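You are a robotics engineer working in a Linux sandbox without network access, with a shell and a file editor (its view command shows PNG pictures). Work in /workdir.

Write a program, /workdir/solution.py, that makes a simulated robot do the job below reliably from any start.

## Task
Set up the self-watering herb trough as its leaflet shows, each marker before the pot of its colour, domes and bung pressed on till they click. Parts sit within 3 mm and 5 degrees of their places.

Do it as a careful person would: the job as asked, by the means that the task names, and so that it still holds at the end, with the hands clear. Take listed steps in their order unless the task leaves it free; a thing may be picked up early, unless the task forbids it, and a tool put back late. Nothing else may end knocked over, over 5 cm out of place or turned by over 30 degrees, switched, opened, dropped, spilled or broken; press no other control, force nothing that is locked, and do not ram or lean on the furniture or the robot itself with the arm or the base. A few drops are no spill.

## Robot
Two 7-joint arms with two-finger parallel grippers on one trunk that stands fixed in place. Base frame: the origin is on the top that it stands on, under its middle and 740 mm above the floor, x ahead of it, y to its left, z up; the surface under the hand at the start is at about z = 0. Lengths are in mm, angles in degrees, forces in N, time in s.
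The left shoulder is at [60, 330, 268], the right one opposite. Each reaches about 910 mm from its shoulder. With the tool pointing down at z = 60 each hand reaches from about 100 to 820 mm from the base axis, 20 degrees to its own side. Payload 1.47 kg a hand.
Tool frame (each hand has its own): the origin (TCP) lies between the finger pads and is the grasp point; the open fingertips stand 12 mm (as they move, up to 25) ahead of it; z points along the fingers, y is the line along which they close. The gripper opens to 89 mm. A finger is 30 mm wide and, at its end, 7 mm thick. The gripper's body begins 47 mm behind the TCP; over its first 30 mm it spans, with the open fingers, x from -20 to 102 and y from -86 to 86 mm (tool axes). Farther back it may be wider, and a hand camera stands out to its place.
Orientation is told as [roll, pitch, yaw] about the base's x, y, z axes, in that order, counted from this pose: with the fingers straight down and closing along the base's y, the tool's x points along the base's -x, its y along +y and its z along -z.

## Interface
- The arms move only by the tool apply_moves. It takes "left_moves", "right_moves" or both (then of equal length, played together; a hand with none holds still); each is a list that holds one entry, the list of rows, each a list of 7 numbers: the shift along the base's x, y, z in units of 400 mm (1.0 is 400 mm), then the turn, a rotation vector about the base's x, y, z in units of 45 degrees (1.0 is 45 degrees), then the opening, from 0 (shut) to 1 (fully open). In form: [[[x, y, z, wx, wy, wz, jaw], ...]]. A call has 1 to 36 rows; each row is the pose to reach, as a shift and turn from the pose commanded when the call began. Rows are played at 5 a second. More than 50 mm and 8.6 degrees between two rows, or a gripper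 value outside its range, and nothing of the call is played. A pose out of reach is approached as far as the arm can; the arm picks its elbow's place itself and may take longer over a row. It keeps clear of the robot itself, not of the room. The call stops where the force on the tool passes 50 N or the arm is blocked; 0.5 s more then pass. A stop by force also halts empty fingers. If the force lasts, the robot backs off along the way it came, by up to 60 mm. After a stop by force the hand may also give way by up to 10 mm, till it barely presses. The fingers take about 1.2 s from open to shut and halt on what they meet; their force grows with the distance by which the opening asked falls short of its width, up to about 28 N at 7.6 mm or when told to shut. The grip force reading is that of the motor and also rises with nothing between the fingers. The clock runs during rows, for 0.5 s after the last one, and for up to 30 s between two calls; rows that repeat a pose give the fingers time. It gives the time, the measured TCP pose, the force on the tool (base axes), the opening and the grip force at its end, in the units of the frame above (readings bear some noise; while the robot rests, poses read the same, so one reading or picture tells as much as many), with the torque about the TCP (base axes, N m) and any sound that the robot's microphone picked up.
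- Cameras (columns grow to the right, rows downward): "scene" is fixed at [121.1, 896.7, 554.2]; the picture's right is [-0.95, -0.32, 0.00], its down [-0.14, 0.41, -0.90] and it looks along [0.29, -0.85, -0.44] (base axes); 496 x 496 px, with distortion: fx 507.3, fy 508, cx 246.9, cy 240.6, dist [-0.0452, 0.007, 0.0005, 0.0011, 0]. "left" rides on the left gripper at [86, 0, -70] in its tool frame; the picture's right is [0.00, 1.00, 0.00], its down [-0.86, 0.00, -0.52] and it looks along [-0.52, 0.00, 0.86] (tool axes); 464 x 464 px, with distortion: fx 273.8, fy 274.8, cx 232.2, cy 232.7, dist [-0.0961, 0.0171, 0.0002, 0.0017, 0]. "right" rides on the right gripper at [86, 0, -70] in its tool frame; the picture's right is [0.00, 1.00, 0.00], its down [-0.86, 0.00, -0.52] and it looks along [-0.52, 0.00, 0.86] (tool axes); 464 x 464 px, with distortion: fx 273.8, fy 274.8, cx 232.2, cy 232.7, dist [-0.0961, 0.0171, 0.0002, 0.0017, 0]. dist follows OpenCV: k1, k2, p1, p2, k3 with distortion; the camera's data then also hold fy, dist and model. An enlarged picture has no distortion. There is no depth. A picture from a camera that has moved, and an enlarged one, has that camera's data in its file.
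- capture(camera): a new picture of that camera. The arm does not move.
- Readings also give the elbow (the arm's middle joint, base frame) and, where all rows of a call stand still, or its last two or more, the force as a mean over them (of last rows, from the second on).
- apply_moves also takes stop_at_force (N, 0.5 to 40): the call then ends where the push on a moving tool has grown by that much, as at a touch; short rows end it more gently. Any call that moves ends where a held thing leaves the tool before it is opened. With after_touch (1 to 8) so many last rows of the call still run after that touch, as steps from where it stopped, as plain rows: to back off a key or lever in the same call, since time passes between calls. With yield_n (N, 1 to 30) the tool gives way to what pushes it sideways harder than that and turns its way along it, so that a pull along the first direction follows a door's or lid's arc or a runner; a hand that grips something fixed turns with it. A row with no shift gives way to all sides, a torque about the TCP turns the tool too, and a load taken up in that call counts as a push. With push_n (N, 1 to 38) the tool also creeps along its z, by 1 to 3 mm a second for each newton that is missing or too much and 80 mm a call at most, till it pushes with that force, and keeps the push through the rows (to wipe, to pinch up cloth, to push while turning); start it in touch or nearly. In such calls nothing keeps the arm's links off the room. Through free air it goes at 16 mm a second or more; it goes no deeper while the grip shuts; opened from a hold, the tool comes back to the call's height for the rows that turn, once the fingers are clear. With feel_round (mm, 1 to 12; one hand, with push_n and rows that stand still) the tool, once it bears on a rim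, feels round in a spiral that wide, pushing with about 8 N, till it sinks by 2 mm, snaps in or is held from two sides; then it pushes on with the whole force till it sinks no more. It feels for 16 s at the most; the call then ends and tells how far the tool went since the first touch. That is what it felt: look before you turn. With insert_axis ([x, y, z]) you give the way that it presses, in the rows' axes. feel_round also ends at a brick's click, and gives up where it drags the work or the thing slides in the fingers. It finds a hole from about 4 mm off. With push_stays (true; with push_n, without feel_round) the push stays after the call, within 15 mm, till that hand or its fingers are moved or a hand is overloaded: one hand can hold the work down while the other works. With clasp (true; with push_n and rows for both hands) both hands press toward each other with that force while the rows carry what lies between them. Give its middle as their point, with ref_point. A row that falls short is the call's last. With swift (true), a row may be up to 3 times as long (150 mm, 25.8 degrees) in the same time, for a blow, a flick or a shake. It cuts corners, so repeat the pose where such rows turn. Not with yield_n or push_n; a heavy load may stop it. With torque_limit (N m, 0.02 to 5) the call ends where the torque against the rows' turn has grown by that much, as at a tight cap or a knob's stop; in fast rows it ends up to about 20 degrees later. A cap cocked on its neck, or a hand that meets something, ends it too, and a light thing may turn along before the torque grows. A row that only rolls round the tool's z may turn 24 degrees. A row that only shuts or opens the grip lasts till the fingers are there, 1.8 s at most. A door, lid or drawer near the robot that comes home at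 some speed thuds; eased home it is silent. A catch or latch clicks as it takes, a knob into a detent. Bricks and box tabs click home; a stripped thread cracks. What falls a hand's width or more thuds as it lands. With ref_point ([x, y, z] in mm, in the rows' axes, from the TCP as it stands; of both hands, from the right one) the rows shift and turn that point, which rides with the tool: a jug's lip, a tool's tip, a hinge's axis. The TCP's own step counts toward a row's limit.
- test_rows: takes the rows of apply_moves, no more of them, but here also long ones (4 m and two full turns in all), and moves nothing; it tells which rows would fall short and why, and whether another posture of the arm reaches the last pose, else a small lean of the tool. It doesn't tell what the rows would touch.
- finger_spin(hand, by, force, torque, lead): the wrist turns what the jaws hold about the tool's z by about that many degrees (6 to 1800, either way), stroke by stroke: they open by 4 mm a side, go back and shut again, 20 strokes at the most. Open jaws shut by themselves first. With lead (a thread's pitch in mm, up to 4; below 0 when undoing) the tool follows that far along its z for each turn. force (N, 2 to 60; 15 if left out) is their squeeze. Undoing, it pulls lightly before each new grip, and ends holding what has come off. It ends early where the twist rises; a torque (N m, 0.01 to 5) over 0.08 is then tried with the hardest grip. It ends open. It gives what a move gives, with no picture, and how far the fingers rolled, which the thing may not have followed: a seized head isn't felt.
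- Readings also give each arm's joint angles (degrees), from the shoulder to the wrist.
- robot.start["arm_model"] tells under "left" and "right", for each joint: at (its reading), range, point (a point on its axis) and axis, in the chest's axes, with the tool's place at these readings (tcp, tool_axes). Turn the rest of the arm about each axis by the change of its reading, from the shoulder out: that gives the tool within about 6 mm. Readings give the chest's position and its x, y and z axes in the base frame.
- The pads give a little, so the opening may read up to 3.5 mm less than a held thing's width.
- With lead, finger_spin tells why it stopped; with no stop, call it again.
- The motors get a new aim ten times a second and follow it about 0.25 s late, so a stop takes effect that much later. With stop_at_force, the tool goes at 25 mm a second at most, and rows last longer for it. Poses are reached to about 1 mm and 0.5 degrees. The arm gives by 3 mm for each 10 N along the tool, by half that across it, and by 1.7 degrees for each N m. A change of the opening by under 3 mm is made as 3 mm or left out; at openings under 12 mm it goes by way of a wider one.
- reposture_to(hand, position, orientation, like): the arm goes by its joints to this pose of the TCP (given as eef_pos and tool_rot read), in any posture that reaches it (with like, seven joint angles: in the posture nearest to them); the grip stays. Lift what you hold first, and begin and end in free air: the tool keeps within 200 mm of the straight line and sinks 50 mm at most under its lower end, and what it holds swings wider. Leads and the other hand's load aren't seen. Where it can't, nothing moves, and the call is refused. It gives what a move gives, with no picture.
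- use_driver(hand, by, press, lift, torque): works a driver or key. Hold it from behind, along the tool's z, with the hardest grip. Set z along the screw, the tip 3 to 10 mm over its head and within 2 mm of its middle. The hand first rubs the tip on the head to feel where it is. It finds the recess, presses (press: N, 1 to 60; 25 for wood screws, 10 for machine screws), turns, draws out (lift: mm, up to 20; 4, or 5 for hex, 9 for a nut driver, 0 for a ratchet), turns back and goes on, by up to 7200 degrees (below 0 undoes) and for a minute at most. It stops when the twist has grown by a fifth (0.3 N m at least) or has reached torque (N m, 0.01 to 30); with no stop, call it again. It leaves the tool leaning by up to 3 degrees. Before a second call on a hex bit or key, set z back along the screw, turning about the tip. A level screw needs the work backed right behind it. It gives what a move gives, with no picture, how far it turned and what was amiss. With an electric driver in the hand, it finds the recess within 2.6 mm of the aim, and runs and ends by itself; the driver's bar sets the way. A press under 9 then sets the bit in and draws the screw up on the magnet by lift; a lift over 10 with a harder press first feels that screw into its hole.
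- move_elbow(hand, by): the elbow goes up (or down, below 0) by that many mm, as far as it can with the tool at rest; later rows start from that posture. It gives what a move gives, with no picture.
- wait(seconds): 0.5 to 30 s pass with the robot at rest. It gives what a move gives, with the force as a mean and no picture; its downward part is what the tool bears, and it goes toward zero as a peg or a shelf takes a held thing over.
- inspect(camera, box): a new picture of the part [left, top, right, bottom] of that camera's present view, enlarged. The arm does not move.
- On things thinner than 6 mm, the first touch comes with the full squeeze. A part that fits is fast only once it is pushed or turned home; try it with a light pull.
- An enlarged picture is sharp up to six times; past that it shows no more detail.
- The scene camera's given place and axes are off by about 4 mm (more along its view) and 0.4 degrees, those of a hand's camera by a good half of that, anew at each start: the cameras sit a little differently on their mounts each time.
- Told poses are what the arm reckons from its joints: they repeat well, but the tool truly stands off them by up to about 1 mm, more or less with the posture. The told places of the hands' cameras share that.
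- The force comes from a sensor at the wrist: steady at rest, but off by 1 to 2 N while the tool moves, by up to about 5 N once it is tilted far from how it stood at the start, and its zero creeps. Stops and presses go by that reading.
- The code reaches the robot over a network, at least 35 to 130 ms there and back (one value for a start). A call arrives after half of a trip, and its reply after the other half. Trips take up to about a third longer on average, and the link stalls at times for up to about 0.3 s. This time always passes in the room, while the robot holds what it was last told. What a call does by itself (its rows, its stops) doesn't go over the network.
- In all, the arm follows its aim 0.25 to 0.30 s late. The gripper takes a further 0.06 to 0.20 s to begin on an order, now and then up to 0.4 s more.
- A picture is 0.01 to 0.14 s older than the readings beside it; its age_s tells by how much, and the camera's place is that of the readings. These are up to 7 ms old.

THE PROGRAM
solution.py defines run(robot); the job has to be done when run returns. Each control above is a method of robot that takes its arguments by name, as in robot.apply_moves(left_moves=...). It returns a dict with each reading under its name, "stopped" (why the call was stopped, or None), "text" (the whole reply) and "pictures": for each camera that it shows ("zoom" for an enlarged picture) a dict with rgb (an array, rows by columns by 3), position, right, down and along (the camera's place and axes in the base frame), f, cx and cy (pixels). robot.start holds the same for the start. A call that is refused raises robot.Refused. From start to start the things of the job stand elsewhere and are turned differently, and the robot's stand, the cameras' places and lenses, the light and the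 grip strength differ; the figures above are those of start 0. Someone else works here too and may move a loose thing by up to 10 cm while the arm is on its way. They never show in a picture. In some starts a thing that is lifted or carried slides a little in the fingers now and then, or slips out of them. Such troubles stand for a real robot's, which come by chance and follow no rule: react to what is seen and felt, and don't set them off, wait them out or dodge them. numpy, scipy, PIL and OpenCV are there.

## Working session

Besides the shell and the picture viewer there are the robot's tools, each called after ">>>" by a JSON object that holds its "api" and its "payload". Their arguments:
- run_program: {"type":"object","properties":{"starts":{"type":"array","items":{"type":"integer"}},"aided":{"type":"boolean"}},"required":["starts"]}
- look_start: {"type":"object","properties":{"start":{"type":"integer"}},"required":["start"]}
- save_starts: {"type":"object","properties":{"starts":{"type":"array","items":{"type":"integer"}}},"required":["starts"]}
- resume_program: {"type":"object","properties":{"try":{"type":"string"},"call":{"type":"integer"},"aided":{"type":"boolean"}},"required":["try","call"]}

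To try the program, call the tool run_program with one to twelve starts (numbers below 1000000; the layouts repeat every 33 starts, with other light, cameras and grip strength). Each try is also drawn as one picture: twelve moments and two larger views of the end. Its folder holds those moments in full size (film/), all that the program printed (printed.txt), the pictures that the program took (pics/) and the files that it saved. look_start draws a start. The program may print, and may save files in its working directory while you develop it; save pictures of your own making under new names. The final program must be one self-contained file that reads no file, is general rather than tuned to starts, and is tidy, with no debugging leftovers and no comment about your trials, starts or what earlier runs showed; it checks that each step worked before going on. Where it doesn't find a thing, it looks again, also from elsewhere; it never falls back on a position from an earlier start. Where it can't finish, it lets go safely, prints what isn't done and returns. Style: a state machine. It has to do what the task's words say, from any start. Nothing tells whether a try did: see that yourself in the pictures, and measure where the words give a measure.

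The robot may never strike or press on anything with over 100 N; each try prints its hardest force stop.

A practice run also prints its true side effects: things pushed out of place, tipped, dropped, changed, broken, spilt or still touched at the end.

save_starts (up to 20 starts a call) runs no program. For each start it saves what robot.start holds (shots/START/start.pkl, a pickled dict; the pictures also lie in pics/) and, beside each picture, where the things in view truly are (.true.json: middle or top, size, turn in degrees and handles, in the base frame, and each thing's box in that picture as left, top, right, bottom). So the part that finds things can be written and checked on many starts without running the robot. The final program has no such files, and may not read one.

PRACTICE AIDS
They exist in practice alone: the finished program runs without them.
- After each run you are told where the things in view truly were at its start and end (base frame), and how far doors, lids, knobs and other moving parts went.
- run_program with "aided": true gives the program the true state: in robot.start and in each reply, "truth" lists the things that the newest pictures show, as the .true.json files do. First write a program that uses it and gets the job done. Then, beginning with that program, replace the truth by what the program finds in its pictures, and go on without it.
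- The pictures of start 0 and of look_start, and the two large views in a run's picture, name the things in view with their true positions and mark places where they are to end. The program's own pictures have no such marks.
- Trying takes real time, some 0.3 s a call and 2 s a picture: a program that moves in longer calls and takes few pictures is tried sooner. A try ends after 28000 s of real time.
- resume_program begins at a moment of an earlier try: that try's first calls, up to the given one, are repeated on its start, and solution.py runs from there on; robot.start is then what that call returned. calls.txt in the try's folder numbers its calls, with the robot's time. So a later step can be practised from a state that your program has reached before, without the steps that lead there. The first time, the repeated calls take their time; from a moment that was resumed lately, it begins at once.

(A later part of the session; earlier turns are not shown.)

>>> {"api": "run_program", "payload": {"starts": [0], "aided": true}}

```text
start 0: the program ran to its end; ended at 79 s after 306 calls; force stops 0; side effects: none; picture: runs/013_start0/film.png
truly, at the start (base frame, mm): stoneware trough middle [341.0, 26.0, 27.0], turned -91.0 degrees; trough deck middle [480.0, 25.0, 10.0], turned -90.0 degrees; wick stick middle [181.0, 304.0, 39.0], turned -82.0 degrees; basil seedling pot middle [440.0, 335.0, 38.0], turned 117.0 degrees; basil marker middle [202.0, -347.0, 29.0], turned -78.0 degrees; wick stick middle [188.0, 254.0, 39.0], turned -82.0 degrees; mint seedling pot middle [567.0, 421.0, 38.0], turned -94.0 degrees; mint marker middle [170.0, -190.0, 29.0], turned -78.0 degrees; wick stick middle [195.0, 205.0, 39.0], turned -82.0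 degrees; thyme seedling pot middle [193.0, 14.0, 38.0], turned 31.0 degrees; thyme marker middle [186.0, -268.0, 29.0], turned -78.0 degrees; level float middle [202.0, 155.0, 48.0], turned -82.0 degrees; seedling dome middle [339.0, -506.0, 32.0], turned -49.0 degrees; seedling dome middle [289.0, -384.0, 32.0], turned 27.0 degrees; seedling dome middle [568.0, -304.0, 32.0], turned -156.0 degrees; filler bung middle [425.0, -175.0, 11.0], turned -22.0 degrees
truly, at the end (base frame, mm): stoneware trough middle [341.0, 26.0, 27.0], turned -91.0 degrees; trough deck middle [480.0, 25.0, 10.0], turned -90.0 degrees; wick stick middle [181.0, 304.0, 39.0], turned -82.0 degrees; basil seedling pot middle [440.0, 335.0, 38.0], turned 117.0 degrees; basil marker middle [202.0, -347.0, 29.0], turned -78.0 degrees; wick stick middle [188.0, 254.0, 39.0], turned -82.0 degrees; mint seedling pot middle [567.0, 421.0, 38.0], turned -94.0 degrees; mint marker middle [170.0, -190.0, 29.0], turned -78.0 degrees; wick stick middle [195.0, 205.0, 39.0], turned -82.0 degrees; thyme seedling pot middle [193.0, 14.0, 38.0], turned 31.0 degrees; thyme marker middle [186.0, -268.0, 29.0], turned -78.0 degrees; level float middle [202.0, 155.0, 48.0], turned -82.0 degrees; seedling dome middle [339.0, -506.0, 32.0], turned -49.0 degrees; seedling dome middle [289.0, -384.0, 32.0], turned 27.0 degrees; seedling dome middle [568.0, -304.0, 32.0], turned -156.0 degrees; filler bung middle [425.0, -175.0, 11.0], turned -22.0 degrees
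right (400, 45, 400)
   -5 [180, 150, 210, 160]
   -45 [180, 180, 190, 190]
   -80 [170, 170, 190, 190]
right (430, 85, 450)
   -5 [180, 180, 250, 200]
   -45 [160, 160, 180, 180]
   -80 [-130, -130, 140, 140]
right (520, 55, 450)
   -5 [180, 180, 240, 190]
   -45 [180, 180, 190, 180]
   -80 [140, 150, 170, 170]
left (400, 45, 400)
   -5 [180, 150, 210, 160]
   -45 [180, 180, 190, 190]
   -80 [180, 170, 190, 190]
left (430, 85, 450)
   -5 [180, 180, 250, 200]
   -45 [160, 160, 180, 180]
   -80 [-130, -130, 140, 140]
left (520, 55, 450)
   -5 [180, 180, 240, 190]
   -45 [180, 180, 190, 180]
   -80 [140, 150, 170, 170]
```

```bash
cd /workdir && wc -l src/*.py dev/*.py && cat dev/build.sh
```

```text
   79 src/10_geom.py
   85 src/20_shapes.py
  160 src/30_vision.py
  101 src/40_parts.py
  200 src/50_arm.py
  113 src/60_plan.py
  203 src/80_job.py
   41 dev/d1.py
   21 dev/d2.py
   17 dev/d3.py
   22 dev/d4.py
   46 dev/dv.py
   68 dev/fit0.py
   25 dev/fitdeck.py
   63 dev/hooks.py
   18 dev/kin.py
   15 dev/leaf.py
   54 dev/lib0.py
   15 dev/mont.py
   13 dev/ov.py
   24 dev/plantest.py
 1383 total
#!/bin/bash
# usage: build.sh AIDED VERBOSE [extra.py]
cd /workdir; cat src/[0-9]*.py > solution.py
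echo -e "\nAIDED=$1; VERBOSE=$2; TAILPAD=0" >> solution.py; cat dev/hooks.py $3 >> solution.py; python -m py_compile solution.py
```

```bash
cd /workdir && cat src/10_geom.py src/20_shapes.py src/30_vision.py
```

```text
import itertools
from dataclasses import dataclass, field

import cv2
import numpy as np
from scipy.spatial.transform import Rotation

# ---------------------------------------------------------------- poses (4 x 4; mm, degrees)

UP = np.array([0.0, 0.0, 1.0])


def pose(xyz=(0, 0, 0), rot=None):
    T = np.eye(4)
    T[:3, 3] = xyz
    if rot is not None:
        T[:3, :3] = rot
    return T


def rotvec(v):
    return Rotation.from_rotvec(np.asarray(v, float), degrees=True).as_matrix()


def turn_between(a, b):
    """Rotation vector, in base axes, that turns pose a into pose b."""
    return Rotation.from_matrix(b[:3, :3] @ a[:3, :3].T).as_rotvec(degrees=True)


def standing(x, y, z=0.0, yaw=0.0):
    return pose((x, y, z), rotvec((0, 0, yaw)))


def moved(T, shift=(0, 0, 0), turn=(0, 0, 0)):
    """T shifted along the base axes and turned about its own origin."""
    return pose(T[:3, 3] + shift, rotvec(turn) @ T[:3, :3])


def raised(T, dz):
    return moved(T, (0, 0, dz))


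def inv(T):
    return pose(-T[:3, :3].T @ T[:3, 3], T[:3, :3].T)


def apply(T, points):
    return np.asarray(points, float) @ T[:3, :3].T + T[:3, 3]


def norm(v):
    return np.linalg.norm(v, axis=-1)


def unit(v):
    return v / (norm(v)[..., None] + 1e-12)


def wrap(angle, period=360.0):
    return (angle + period / 2) % period - period / 2


def heading(v):
    return np.degrees(np.arctan2(v[1], v[0]))


def yaw_of(T):
    return heading(T[:3, 0])


def tilt_of(T):
    return np.degrees(np.arccos(np.clip(T[2, 2], -1, 1)))


def gap(a, b):
    """Level distance between two poses."""
    return norm(a[:2, 3] - b[:2, 3])


# ---------------------------------------------------------------- shapes
# An outline is an array of rows [point, tangent] in the shape's own frame.

def line(a, b, step=2.0):
    a, b = np.array(a, float), np.array(b, float)
    n = max(2, int(norm(b - a) / step))
    points = a + (np.arange(n)[:, None] + 0.5) / n * (b - a)
    return np.c_[points, np.tile(unit(b - a), (n, 1))]


def ring(x, y, z, radius, step=2.0):
    t = np.linspace(0, 2 * np.pi, max(16, int(2 * np.pi * radius / step)), endpoint=False)
    c, s, o = np.cos(t), np.sin(t), np.zeros_like(t)
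    return np.c_[x + radius * c, y + radius * s, z + o, -s, c, o]


def frame(x, y, z, length, width, corner=0.0, step=2.0):
    a, b = length / 2, width / 2
    sides = []
    for s in (-1, 1):
        sides.append(line((x - a + corner, y + s * b, z), (x + a - corner, y + s * b, z), step))
        sides.append(line((x + s * a, y - b + corner, z), (x + s * a, y + b - corner, z), step))
    return np.vstack(sides)


def box_points(low, high, step):
    """A grid of points through a box."""
    ticks = [np.linspace(a, b, int(np.ceil((b - a) / step)) + 1) for a, b in zip(low, high)]
    return np.array(list(itertools.product(*ticks)))


def behind_boxes(points, eye, boxes):
    """Which points are hidden from the eye by boxes given as (low corner, high corner)."""
    ray = eye - points
    ray = np.where(np.abs(ray) < 1e-9, 1e-9, ray)
    hidden = np.zeros(len(points), bool)
    for low, high in boxes:
        a, b = (np.array(low) - points) / ray, (np.array(high) - points) / ray
        enter, leave = np.minimum(a, b).max(1), np.maximum(a, b).min(1)
        hidden |= (enter < leave) & (leave > 0) & (enter < 1)
    return hidden


class Blocky:
    """A shape with fixed edges; its boxes hide the edges behind them."""

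    def __init__(self, edges, boxes=()):
        self.edges = np.vstack(edges)
        self.boxes = [(np.array(low) + 0.3, np.array(high) - 0.3) for low, high in boxes]

    def outline(self, eye):
        return self.edges[~self.hides(self.edges[:, :3], eye)]

    def hides(self, points, eye):
        return behind_boxes(points, eye, self.boxes)


class Round:
    """A solid turned about z. Its profile lists (radius, height) from the foot upward."""

    def __init__(self, profile, rings=(), flanks=None, step=1.5):
        self.r, self.z = np.array(profile, float).T
        self.z = self.z + 1e-4 * np.arange(len(self.z))
        self.rings = np.vstack([ring(0, 0, z, r, step) for r, z in list(profile) + list(rings)])
        self.flanks = flanks or [p for p in zip(profile, profile[1:]) if p[1][1] - p[0][1] > 4]
        self.step = step

    def outline(self, eye):
        parts = [self.rings]
        for (r0, z0), (r1, z1) in self.flanks:
            at_eye = r0 + (r1 - r0) * (eye[2] - z0) / (z1 - z0)
            if abs(at_eye) < 0.95 * norm(eye[:2]):
                for side in (-1, 1):
                    t = np.arctan2(eye[1], eye[0]) + side * np.arccos(at_eye / norm(eye[:2]))
                    c, s = np.cos(t), np.sin(t)
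                    parts.append(line((r0 * c, r0 * s, z0), (r1 * c, r1 * s, z1), self.step))
        edges = np.vstack(parts)
        return edges[~self.hides(edges[:, :3], eye)]

    def hides(self, points, eye):
        way = np.geomspace(0.7, 90, 24)[:, None, None] * unit(eye - points) + points
        radius = np.interp(way[..., 2], self.z, self.r, left=-1, right=-1)
        return (norm(way[..., :2]) < radius - 0.15).any(0)


# ---------------------------------------------------------------- pictures and shape fitting

SWELL = 0.1     # blur and glare make a thing look wider or narrower by about this much


class View:
    """A picture and the pose of its camera (x right, y down, z along the view)."""

    def __init__(self, picture, camera, screens=()):
        self.picture, self.rgb = picture, picture["rgb"]
        self.camera, self.eye = camera, camera[:3, 3]
        self.focal = np.array([picture["f"], picture.get("fy", picture["f"])])
        self.centre = np.array([picture["cx"], picture["cy"]]) - 0.5
        self.dist = np.array(picture.get("dist", np.zeros(5)), float)
        self.screens = list(screens)
        self.size = np.array(self.rgb.shape[1::-1])
        self.level = (self.rgb / (np.median(self.rgb) + 25)).astype(np.float32)
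        self.soft = cv2.GaussianBlur(self.level, (0, 0), 0.8)
        self.cache = {}

    def seen_from(self, camera):
        return View(self.picture, camera)

    def project(self, points):
        local = (points - self.eye) @ self.camera[:3, :3]
        depth = np.maximum(local[..., 2], 1e-3)
        u, v = np.clip(local[..., 0] / depth, -3, 3), np.clip(local[..., 1] / depth, -3, 3)
        if self.dist.any():
            k1, k2, p1, p2, k3 = self.dist
            r2 = u * u + v * v
            g = 1 + r2 * (k1 + r2 * (k2 + r2 * k3))
            u, v = (u * g + 2 * p1 * u * v + p2 * (r2 + 2 * u * u),
                    v * g + p1 * (r2 + 2 * v * v) + 2 * p2 * u * v)
        return np.stack([u, v], -1) * self.focal + self.centre

    def on_level(self, pixels, z):
        """The points at height z that these pixels show."""
        flat = (np.array(pixels, float).reshape(-1, 1, 2) - self.centre) / self.focal
        flat = cv2.undistortPoints(flat, np.eye(3), self.dist)[:, 0]
        rays = np.c_[flat, np.ones(len(flat))] @ self.camera[:3, :3].T
        return self.eye + rays * ((z - self.eye[2]) / np.minimum(rays[:, 2], -1e-3))[:, None]

    def scale(self, points):
        """Pixels to a millimetre."""
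        return self.focal[0] / np.maximum((points - self.eye) @ self.camera[:3, 2], 1.0)

    def shows(self, points, margin=3):
        uv = self.project(points)
        seen = ((uv > margin) & (uv < self.size - 1 - margin)).all(-1)
        for shape, T in self.screens:
            back = inv(T)
            seen &= ~shape.hides(apply(back, points), apply(back, self.eye))
        return seen

    def edge_field(self, blur):
        """Per pixel the edge's doubled direction, of length 1 where the edge is strong."""
        if blur not in self.cache:
            tone = cv2.GaussianBlur(np.log(self.level + 0.17), (0, 0), blur)
            gx, gy = (cv2.Sobel(tone, cv2.CV_32F, *d) * (blur / 8) for d in ((1, 0), (0, 1)))
            xx, xy, yy = (gx * gx).sum(2), (gx * gy).sum(2), (gy * gy).sum(2)
            self.cache[blur] = np.dstack([xx - yy, 2 * xy]) / (xx + yy + 0.035 ** 2)[..., None]
        return self.cache[blur]

    def trace(self, shape, T):
        """The shape's visible edge points (base frame), their pixels and their normals."""
        edges = shape.outline(apply(inv(T), self.eye))
        points, tangents = apply(T, edges[:, :3]), edges[:, 3:] @ T[:3, :3].T
        seen = self.shows(points)
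        points, tangents = points[seen], tangents[seen]
        uv = self.project(points)
        along = unit(self.project(points + 0.1 * tangents) - uv)
        return points, uv, np.c_[-along[:, 1], along[:, 0]]


def sample(image, uv):
    """Image values at an (n, m, 2) array of pixels."""
    return cv2.remap(image, uv.astype(np.float32), None, cv2.INTER_LINEAR,
                     borderMode=cv2.BORDER_REPLICATE)


def agreement(view, shape, T, shifts, slack):
    """For each shift of the shape the mean agreement of its outline with the picture's edges."""
    points, uv, normals = view.trace(shape, T)
    if len(points) < 12:
        return np.zeros(len(shifts)), 0
    keep = np.linspace(0, len(points) - 1, min(len(points), 240)).astype(int)
    points, (nx, ny) = points[keep], normals[keep].T
    blur = float(np.clip(np.round(slack * np.median(view.scale(points)) * 2) / 2, 0.7, 6))
    found = sample(view.edge_field(blur), view.project(points + shifts[:, None]))
    return (found[..., 0] * (nx * nx - ny * ny) + found[..., 1] * (2 * nx * ny)).mean(1), len(uv)


def search(views, shape, starts, reach, step, axes=((1, 0, 0), (0, 1, 0))):
    """The best pose among the starts and their shifts on a grid, and its score."""
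    ticks = np.arange(-np.ceil(reach / step), np.ceil(reach / step) + 1) * step
    shifts = np.array(list(itertools.product(ticks, repeat=len(axes)))) @ np.array(axes, float)
    best, best_score = starts[0], -1.0
    for T in starts:
        scores, counts = zip(*(agreement(v, shape, T, shifts, 0.45 * step) for v in views))
        total = np.array(counts) @ np.array(scores) / max(sum(counts), 1)
        if total.max() > best_score:
            best, best_score = moved(T, shifts[total.argmax()]), total.max()
    return best, best_score


def nearest_edges(view, uv, normals, reach):
    """Along each normal the offset (pixels) of the strongest edge near by, and whether one is."""
    t = np.arange(-np.ceil(reach) - 1.5, np.ceil(reach) + 1.6, 0.5)
    strip = sample(view.soft, uv[:, None] + t[:, None] * normals[:, None])
    slope, t = norm(strip[:, 2:] - strip[:, :-2]), t[1:-1]
    peak = (slope[:, 1:-1] >= slope[:, :-2]) & (slope[:, 1:-1] > slope[:, 2:])
    worth = peak * np.sqrt(slope[:, 1:-1]) * np.exp(-0.7 * (t[1:-1] / reach) ** 2)
    rows, k = np.arange(len(uv)), worth.argmax(1) + 1
    a, b, c = slope[rows, k - 1], slope[rows, k], slope[rows, k + 1]
    offset = t[k] + 0.25 * np.clip((a - c) / np.minimum(a - 2 * b + c, -1e-9), -2, 2)
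    return offset, peak[rows, k - 1] & (b > 0.018)


def refine(views, shape, start, loose, reaches=(2.0, 1.2, 0.8, 0.6, 0.5), prior=None, axes=None):
    """Fits the shape's pose to the pictures' edges.

    loose tells how far the pose may lie from the prior: three shifts and three turns about the
    shape's origin, along the given axes. Returns the pose and the share of the outline found.
    """
    prior = start if prior is None else prior
    axes = np.eye(3) if axes is None else axes
    stiffness = np.diag(1 / np.maximum([*loose, SWELL], 1e-3) ** 2)
    T, share = start, 0.0
    for reach in reaches:
        rows, misses, spans, total = [], [], [], 0
        for view in views:
            points, uv, normals = view.trace(shape, T)
            if len(points) < 6:
                continue
            scale = np.median(view.scale(points))
            span = max(reach * scale, 1.2)
            offset, found = nearest_edges(view, uv, normals, span)
            pull = np.stack([((view.project(points + 0.1 * a) - uv) * normals).sum(1) * 10
                             for a in axes.T], 1)
            lever = np.cross((points - T[:3, 3]) @ axes, pull) * np.pi / 180
            outward = unit(apply(inv(T), points) * (1, 1, 0)) @ T[:3, :3].T @ axes
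            rows.append(np.c_[pull, lever, (outward * pull).sum(1)][found] / scale)
            misses.append(offset[found] / scale)
            spans.append(np.full(found.sum(), span / scale))
            total += len(points)
        if sum(map(len, misses)) < 8:
            return T, 0.0
        J, miss, span = np.vstack(rows), np.concatenate(misses), np.concatenate(spans)
        away = np.r_[(T[:3, 3] - prior[:3, 3]) @ axes, turn_between(prior, T) @ axes, 0]
        step = np.zeros(7)
        for _ in range(5):
            weight = 1 / (1 + ((miss - J @ step) / (0.3 * span)) ** 2)
            weight *= min(1.0, 60 / len(miss)) / (0.2 * span) ** 2
            step = np.linalg.solve((J.T * weight) @ J + stiffness,
                                   (J.T * weight) @ miss - stiffness @ away)
        T = moved(T, axes @ step[:3], axes @ step[3:6])
        share = (np.abs(miss - J @ step) < 0.6 * span).sum() / total
    return T, share
```

```bash
cd /workdir && cat src/40_parts.py src/50_arm.py
```

```text
# ---------------------------------------------------------------- the kit
# Each frame lies under the middle of the part's foot. The deck's x points to the bung's end.

HERBS = ("basil", "mint", "thyme")
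STATIONS = (-102.0, -24.0, 54.0)
LEDGE, RIM, PLATE, FLOOR, IN_HOLDER = 40.0, 53.0, 8.0, 8.0, 5.0
POT_ROW, MARKER_ROW, FLOAT_HOLE, BUNG_HOLE = 14.0, -40.0, (118.0, 27.0), (116.0, -21.0)


def deck_shape():
    edges = [frame(0, 0, PLATE, 290, 104, 5, 3), ring(*BUNG_HOLE, PLATE, 12.25, 1.5),
             ring(*FLOAT_HOLE, PLATE, 6.25, 1.5)]
    for x in STATIONS:
        edges += [ring(x, POT_ROW, PLATE, 7.25), ring(x, POT_ROW, 18, 27, 3),
                  ring(x, POT_ROW, 18, 24.7, 3), frame(x, MARKER_ROW, 20, 22.1, 12.1, 2, 1.5),
                  frame(x, MARKER_ROW, 20, 12.5, 3.5, 0.6, 1.5)]
    return Blocky(edges, [((-145, -52, 0), (145, 52, PLATE))])


def trough_shape():
    edges = [frame(0, 0, RIM, 308, 122, 5, 4), frame(0, 0, RIM, 291.6, 105.6, 3, 4),
             frame(0, 0, LEDGE, 277.7, 91.7, 3, 6)]
    walls = [((-154, y - 4.1, 0), (154, y + 4.1, RIM)) for y in (-56.9, 56.9)]
    walls += [((x - 4.1, -61, 0), (x + 4.1, 61, RIM)) for x in (-149.9, 149.9)]
    return Blocky(edges, walls)


def marker_shape():
    edges = []
    for y in (-1.5, 1.5):
        edges.append(line((-23, y, 48), (23, y, 48), 1))
        for s in (-1, 1):
            edges += [line((s * 23, y, 28), (s * 23, y, 48), 1),
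                      line((s * 6, y, 28), (s * 23, y, 28), 1),
                      line((s * 6, y, 6), (s * 6, y, 28), 1)]
    return Blocky(edges, [((-23, -1.5, 28), (23, 1.5, 48)), ((-6, -1.5, 0), (6, 1.5, 29))])


def stick_shape(radius, length):
    return Round([(radius - 1.5, 0), (radius, 1.5), (radius, length - 1.5), (radius - 1.5, length)],
                 step=1.0)


@dataclass
class Kind:
    name: str
    shape: object
    size: tuple        # half length, half width, corner radius, height
    width: float       # between the pads
    hold: tuple        # where the fingertips go
    travel: float      # from the first touch to the seat
    period: float = 0  # the turn after which it looks the same; 0 if it is round
    clicks: bool = False


TROUGH = Kind("trough", trough_shape(), (154, 61, 5, RIM), 0, (), 0, 180)
DECK = Kind("deck", deck_shape(), (145, 52, 5, 20), 54, (STATIONS[1], POT_ROW, 9.5), 13, 360)
WICK = Kind("wick", stick_shape(6.95, 67), (7, 7, 7, 67), 14, (0, 0, 52), 40)
FLOAT = Kind("float", stick_shape(5.95, 85), (6, 6, 6, 85), 12, (0, 0, 63), 40)
BUNG = Kind("bung", Round([(10.6, 0), (12, 1.5), (12, 8), (16, 8), (16, 20), (14, 22)], step=1.0),
            (16, 16, 16, 22), 32, (0, 0, 11), 8, clicks=True)
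POT = Kind("pot", Round([(22.3, 0), (26, 39), (30, 39), (30, 47), (27, 47), (27, 53)], [(24.5, 53)]),
           (30, 30, 30, 76), 60, (0, 0, 31), 24)
MARKER = Kind("marker", marker_shape(), (23, 1.5, 0, 48), 46, (0, 0, 29), 12, 180)
DOME = Kind("dome", Round([(7.9, 48), (7.9, 61.5), (6.5, 63)], [(30.5, 0), (30.5, 4), (24, 43)],
                          [((7.9, 48), (7.9, 61.5)), ((30.2, 4), (29.9, 37))]),
            (31, 31, 31, 63), 16, (0, 0, 50), 6, clicks=True)
HOLDER = Blocky([np.zeros((0, 6))], [((-26, -26, -5), (26, 26, 17.5))])


@dataclass(eq=False)
class Part:
    kind: Kind
    pose: np.ndarray
    herb: str = ""
    seated: bool = False


@dataclass(eq=False)
class Step:
    """One part to put in; its seat is told in the deck's frame (the deck's in the trough's)."""
    kind: Kind
    seat: np.ndarray
    herb: str = ""
    part: Part = None
    tries: int = 0

    def __str__(self):
        return f"{self.herb} {self.kind.name}".strip()


def leaflet_steps():
    herbs = list(zip(STATIONS, HERBS))
    return ([Step(DECK, standing(0, 0, LEDGE))]
            + [Step(WICK, standing(x, POT_ROW, FLOOR - LEDGE)) for x in STATIONS]
            + [Step(FLOAT, standing(*FLOAT_HOLE, FLOOR - LEDGE)), Step(BUNG, standing(*BUNG_HOLE))]
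            + [Step(POT, standing(x, POT_ROW, PLATE), herb) for x, herb in herbs]
            + [Step(MARKER, standing(x, MARKER_ROW, PLATE), herb) for x, herb in herbs]
            + [Step(DOME, standing(x, POT_ROW, PLATE + 47)) for x in STATIONS])


# ---------------------------------------------------------------- arms

JAW = 88.8
DOWN = np.diag([1.0, -1.0, -1.0])
MOUNT = pose((85.6, 0, -69.8), rotvec((0, -31.12, 0)) @ rotvec((0, 0, 90)))
UPPER_ARM, FOREARM, WRIST_OUT, WRIST_BACK = 297.7, 351.2, 76.0, 247.0


def fingertip(opening):
    """How far the fingertips stand ahead of the TCP."""
    return np.sqrt(55 ** 2 - (opening / 2 - 8) ** 2) - 29.5


def finger_boxes(opening):
    """Fingers and their links, in the tool's frame."""
    h, tip = opening / 2, fingertip(opening)
    sides = [(15, h, h + 8, tip - 11, tip), (15, h, h + 13, tip - 44, tip - 11),
             (19, h, h + 30, tip - 62, tip - 40), (20, 0, h + 42, -100, tip - 62)]
    return [((-x, min(s * a, s * b), low), (x, max(s * a, s * b), high))
            for x, a, b, low, high in sides for s in (-1, 1)]


def finger_edges():
    """The edges of the open fingers that the hand's camera sees."""
    edges = []
    for s in (-1, 1):
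        h = s * JAW / 2
        edges += [line((-12, h, 11.65), (11, h, 11.7), 0.7),
                  line((-14.4, h, 8), (-14.4, h, -14), 0.7),
                  line((14.1, h + s * 2.8, 12.8), (14.1, h + s * 6, 12.8), 0.3),
                  line((15.1, h + s * 7.7, 8), (15.1, h + s * 7.7, -2), 0.7),
                  line((10.1, h + s * 12.35, -3), (10.1, h + s * 12.45, -16), 0.7)]
    return Blocky(edges)


def ramp(value, easy, hard):
    """0 on the easy side, 1 at the hard limit, and prohibitive past it."""
    t = np.maximum((value - easy) / (hard - easy), 0)
    return np.where(t > 1, 100 * t, t * t)


def between(a, b, step):
    """Poses along the straight way from a to b."""
    shift, turn = b[:3, 3] - a[:3, 3], turn_between(a, b)
    n = int(max(1, np.ceil(norm(shift) / step), np.ceil(norm(turn) / 7.5)))
    return [moved(a, shift * k / n, turn * k / n) for k in range(1, n + 1)]


class Link:
    """The robot and its latest readings."""

    def __init__(self, robot):
        self.robot, self.last = robot, robot.start

    def call(self, control, **arguments):
        self.last = getattr(self.robot, control)(**arguments)
        return self.last


class Arm:
    def __init__(self, link, name):
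        start = link.robot.start
        self.link, self.name, self.side = link, name, 1 if name == "left" else -1
        self.shoulder = (np.array(start["chest position"])
                         + start["arm_model"][name]["point"][0] @ np.array(start["chest axes"]))
        self.lens = View(start["pictures"][name], MOUNT)
        self.mount, self.jaw, self.asked = MOUNT, JAW, self.tool

    def read(self, what):
        return np.array(self.link.last[f"{self.name}_{what}"], float)

    @property
    def tool(self):
        turn = Rotation.from_euler("xyz", self.read("tool_rot"), degrees=True).as_matrix()
        return pose(self.read("eef_pos"), turn @ np.diag([-1.0, 1.0, -1.0]))

    # reach

    def posture(self, T):
        """Joint angles with the elbow up, and the wrist's distance from the shoulder."""
        axis = T[:3, 2]
        flange = T[:3, 3] - WRIST_BACK * axis - self.shoulder
        forearm = unit(flange * (1, 1, 0))
        for _ in range(4):
            out = unit(forearm - (forearm @ axis) * axis)
            wrist = flange - WRIST_OUT * out
            span = norm(wrist)
            d = np.clip(span, 130, UPPER_ARM + FOREARM - 1)
            lift = np.arccos((UPPER_ARM ** 2 + d * d - FOREARM ** 2) / (2 * UPPER_ARM * d))
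            fold = np.arccos((UPPER_ARM ** 2 + FOREARM ** 2 - d * d) / (2 * UPPER_ARM * FOREARM))
            q2 = 79.8 - np.degrees(lift + np.arcsin(wrist[2] / span))
            q4 = 202.9 - np.degrees(fold)
            slope = np.radians(q2 + q4)
            forearm = np.sin(slope) * unit(wrist * (1, 1, 0)) + np.cos(slope) * UP
        swing = np.degrees(np.arctan2(out @ T[:3, 1], out @ T[:3, 0]))
        q6 = np.degrees(np.arccos(np.clip(forearm @ axis, -1, 1)))
        return np.array([-self.side * heading(wrist), q2, 0, q4, 0, q6, self.side * swing]), span

    def strain(self, T):
        """How near the pose takes the arm to the ends of its joints."""
        joints, span = self.posture(T)
        return float(2 * ramp(span, 175, 105) + 2 * ramp(span, 590, 645)
                     + 2 * ramp(abs(joints[6]), 120, 170) + ramp(joints[5], 25, 10))

    def polar(self, T):
        """Radius, bearing, and the camera's side counted from outward."""
        arm = T[:2, 3] - self.shoulder[:2]
        joint = self.side * self.posture(T)[0][6]
        return np.array([norm(arm), heading(arm), joint + wrap(yaw_of(T) - heading(arm) - joint)])

    def at(self, radius, bearing, swing, z, tilt=DOWN):
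        spot = self.shoulder + rotvec((0, 0, bearing))[:, 0] * radius
        return pose((*spot[:2], z), rotvec((0, 0, bearing + swing)) @ tilt)

    def route(self, start, end, height, pull):
        """Up, round the shoulder (drawn in by pull half way), and down."""
        a, b = self.polar(start), self.polar(end)
        tilts = [pose(rot=rotvec((0, 0, -yaw_of(T))) @ T[:3, :3]) for T in (start, end)]
        lean = turn_between(*tilts)
        way = [start]
        for t in np.linspace(0, 1, 41):
            radius, bearing, swing = a + t * (b - a)
            radius = max(radius - pull * np.sin(np.pi * t), min(a[0], b[0], 300))
            way.append(self.at(radius, bearing, swing, height, rotvec(lean * t) @ tilts[0][:3, :3]))
        kept = [start, way[1]]
        for T, after in zip(way[2:], way[3:]):
            if len(between(kept[-1], after, 45)) > 1:
                kept.append(T)
        kept += [way[-1], end]
        return [T for p, q in zip(kept, kept[1:]) for T in between(p, q, 45)]

    # moves

    def play(self, poses, settle=2, **options):
        """Goes through the poses; returns why it didn't get to the last one, or None."""
        poses = list(poses) + [poses[-1]] * settle
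        while poses:
            start, rows = self.asked, []
            while poses and len(rows) < 36 and norm(turn_between(start, poses[0])) < 165:
                T = poses.pop(0)
                rows.append([*((T[:3, 3] - start[:3, 3]) / 400).tolist(),
                             *(turn_between(start, T) / 45).tolist(), self.jaw / JAW])
            reply = self.link.call("apply_moves", **{f"{self.name}_moves": [rows]}, **options)
            miss, twist = self.tool[:3, 3] - T[:3, 3], turn_between(T, self.tool)
            self.asked = moved(T, 0.25 * miss, 0.25 * twist)
            if reply["stopped"] or norm(miss) > 2 or norm(twist) > 1.5:
                self.asked = self.tool
            if reply["stopped"] or norm(miss) > 8 or norm(twist) > 5:
                return reply["stopped"] or "fell short"
        return None

    def move(self, T, step=40.0, **options):
        return self.play(between(self.asked, T, step), **options)

    def grip(self, opening):
        self.jaw = float(np.clip(opening, 0, JAW))
        self.play([self.asked])
        return float(self.read("opening"))

    def reposture(self, T):
        """Goes by the joints to the pose, elbow up."""
        turn = Rotation.from_matrix(T[:3, :3] @ np.diag([-1.0, 1.0, -1.0]))
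        try:
            self.link.call("reposture_to", hand=self.name, position=T[:3, 3].tolist(),
                           orientation=turn.as_euler("xyz", degrees=True).tolist(),
                           like=self.posture(T)[0].tolist())
        except self.link.robot.Refused:
            return False
        self.asked = moved(T, *((self.tool[:3, 3] - T[:3, 3]) / 4, turn_between(T, self.tool) / 4))
        return True

    # pictures

    def look(self, points=None, screens=()):
        """The whole view of the hand's camera, or the part of it round the points enlarged."""
        tool, robot = self.tool, self.link.robot
        screens = [(Blocky([np.zeros((0, 6))], finger_boxes(float(self.read("opening")))), tool), *screens]
        if points is None:
            return View(robot.capture(camera=self.name)["pictures"][self.name], tool @ self.mount, screens)
        uv = self.lens.project(apply(MOUNT @ inv(tool @ self.mount), points))
        uv, full = np.clip(uv, 0, self.lens.size), self.lens.size.min()
        half = np.clip(np.ptp(uv, axis=0).max() / 2, full / 12, full / 2)
        middle = np.clip((uv.min(0) + uv.max(0)) / 2, half, self.lens.size - half)
        box = np.r_[middle - half, middle + half].round().astype(int).tolist()
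        return View(robot.inspect(camera=self.name, box=box)["pictures"]["zoom"], tool @ self.mount, screens)

    def calibrate(self):
        """Finds where the camera sits from its view of the open fingers."""
        shape, tool = finger_edges(), self.tool
        views = [self.look(apply(tool, box_points((-22, y - 16, -24), (22, y + 16, 20), 50)))
                 for y in (-50, 50)]
        views = [view.seen_from(MOUNT) for view in views]
        starts = [pose(MOUNT[:3, 2] * along) for along in range(-9, 10)]
        T, _ = search(views, shape, starts, 4, 0.5, MOUNT[:3, :2].T)
        T, share = refine(views, shape, T, (3, 3, 3, 0.15, 0.15, 0.15), (1, 0.7, 0.5, 0.3))
        if share > 0.7:
            self.mount = inv(T) @ MOUNT
        return share > 0.7
```

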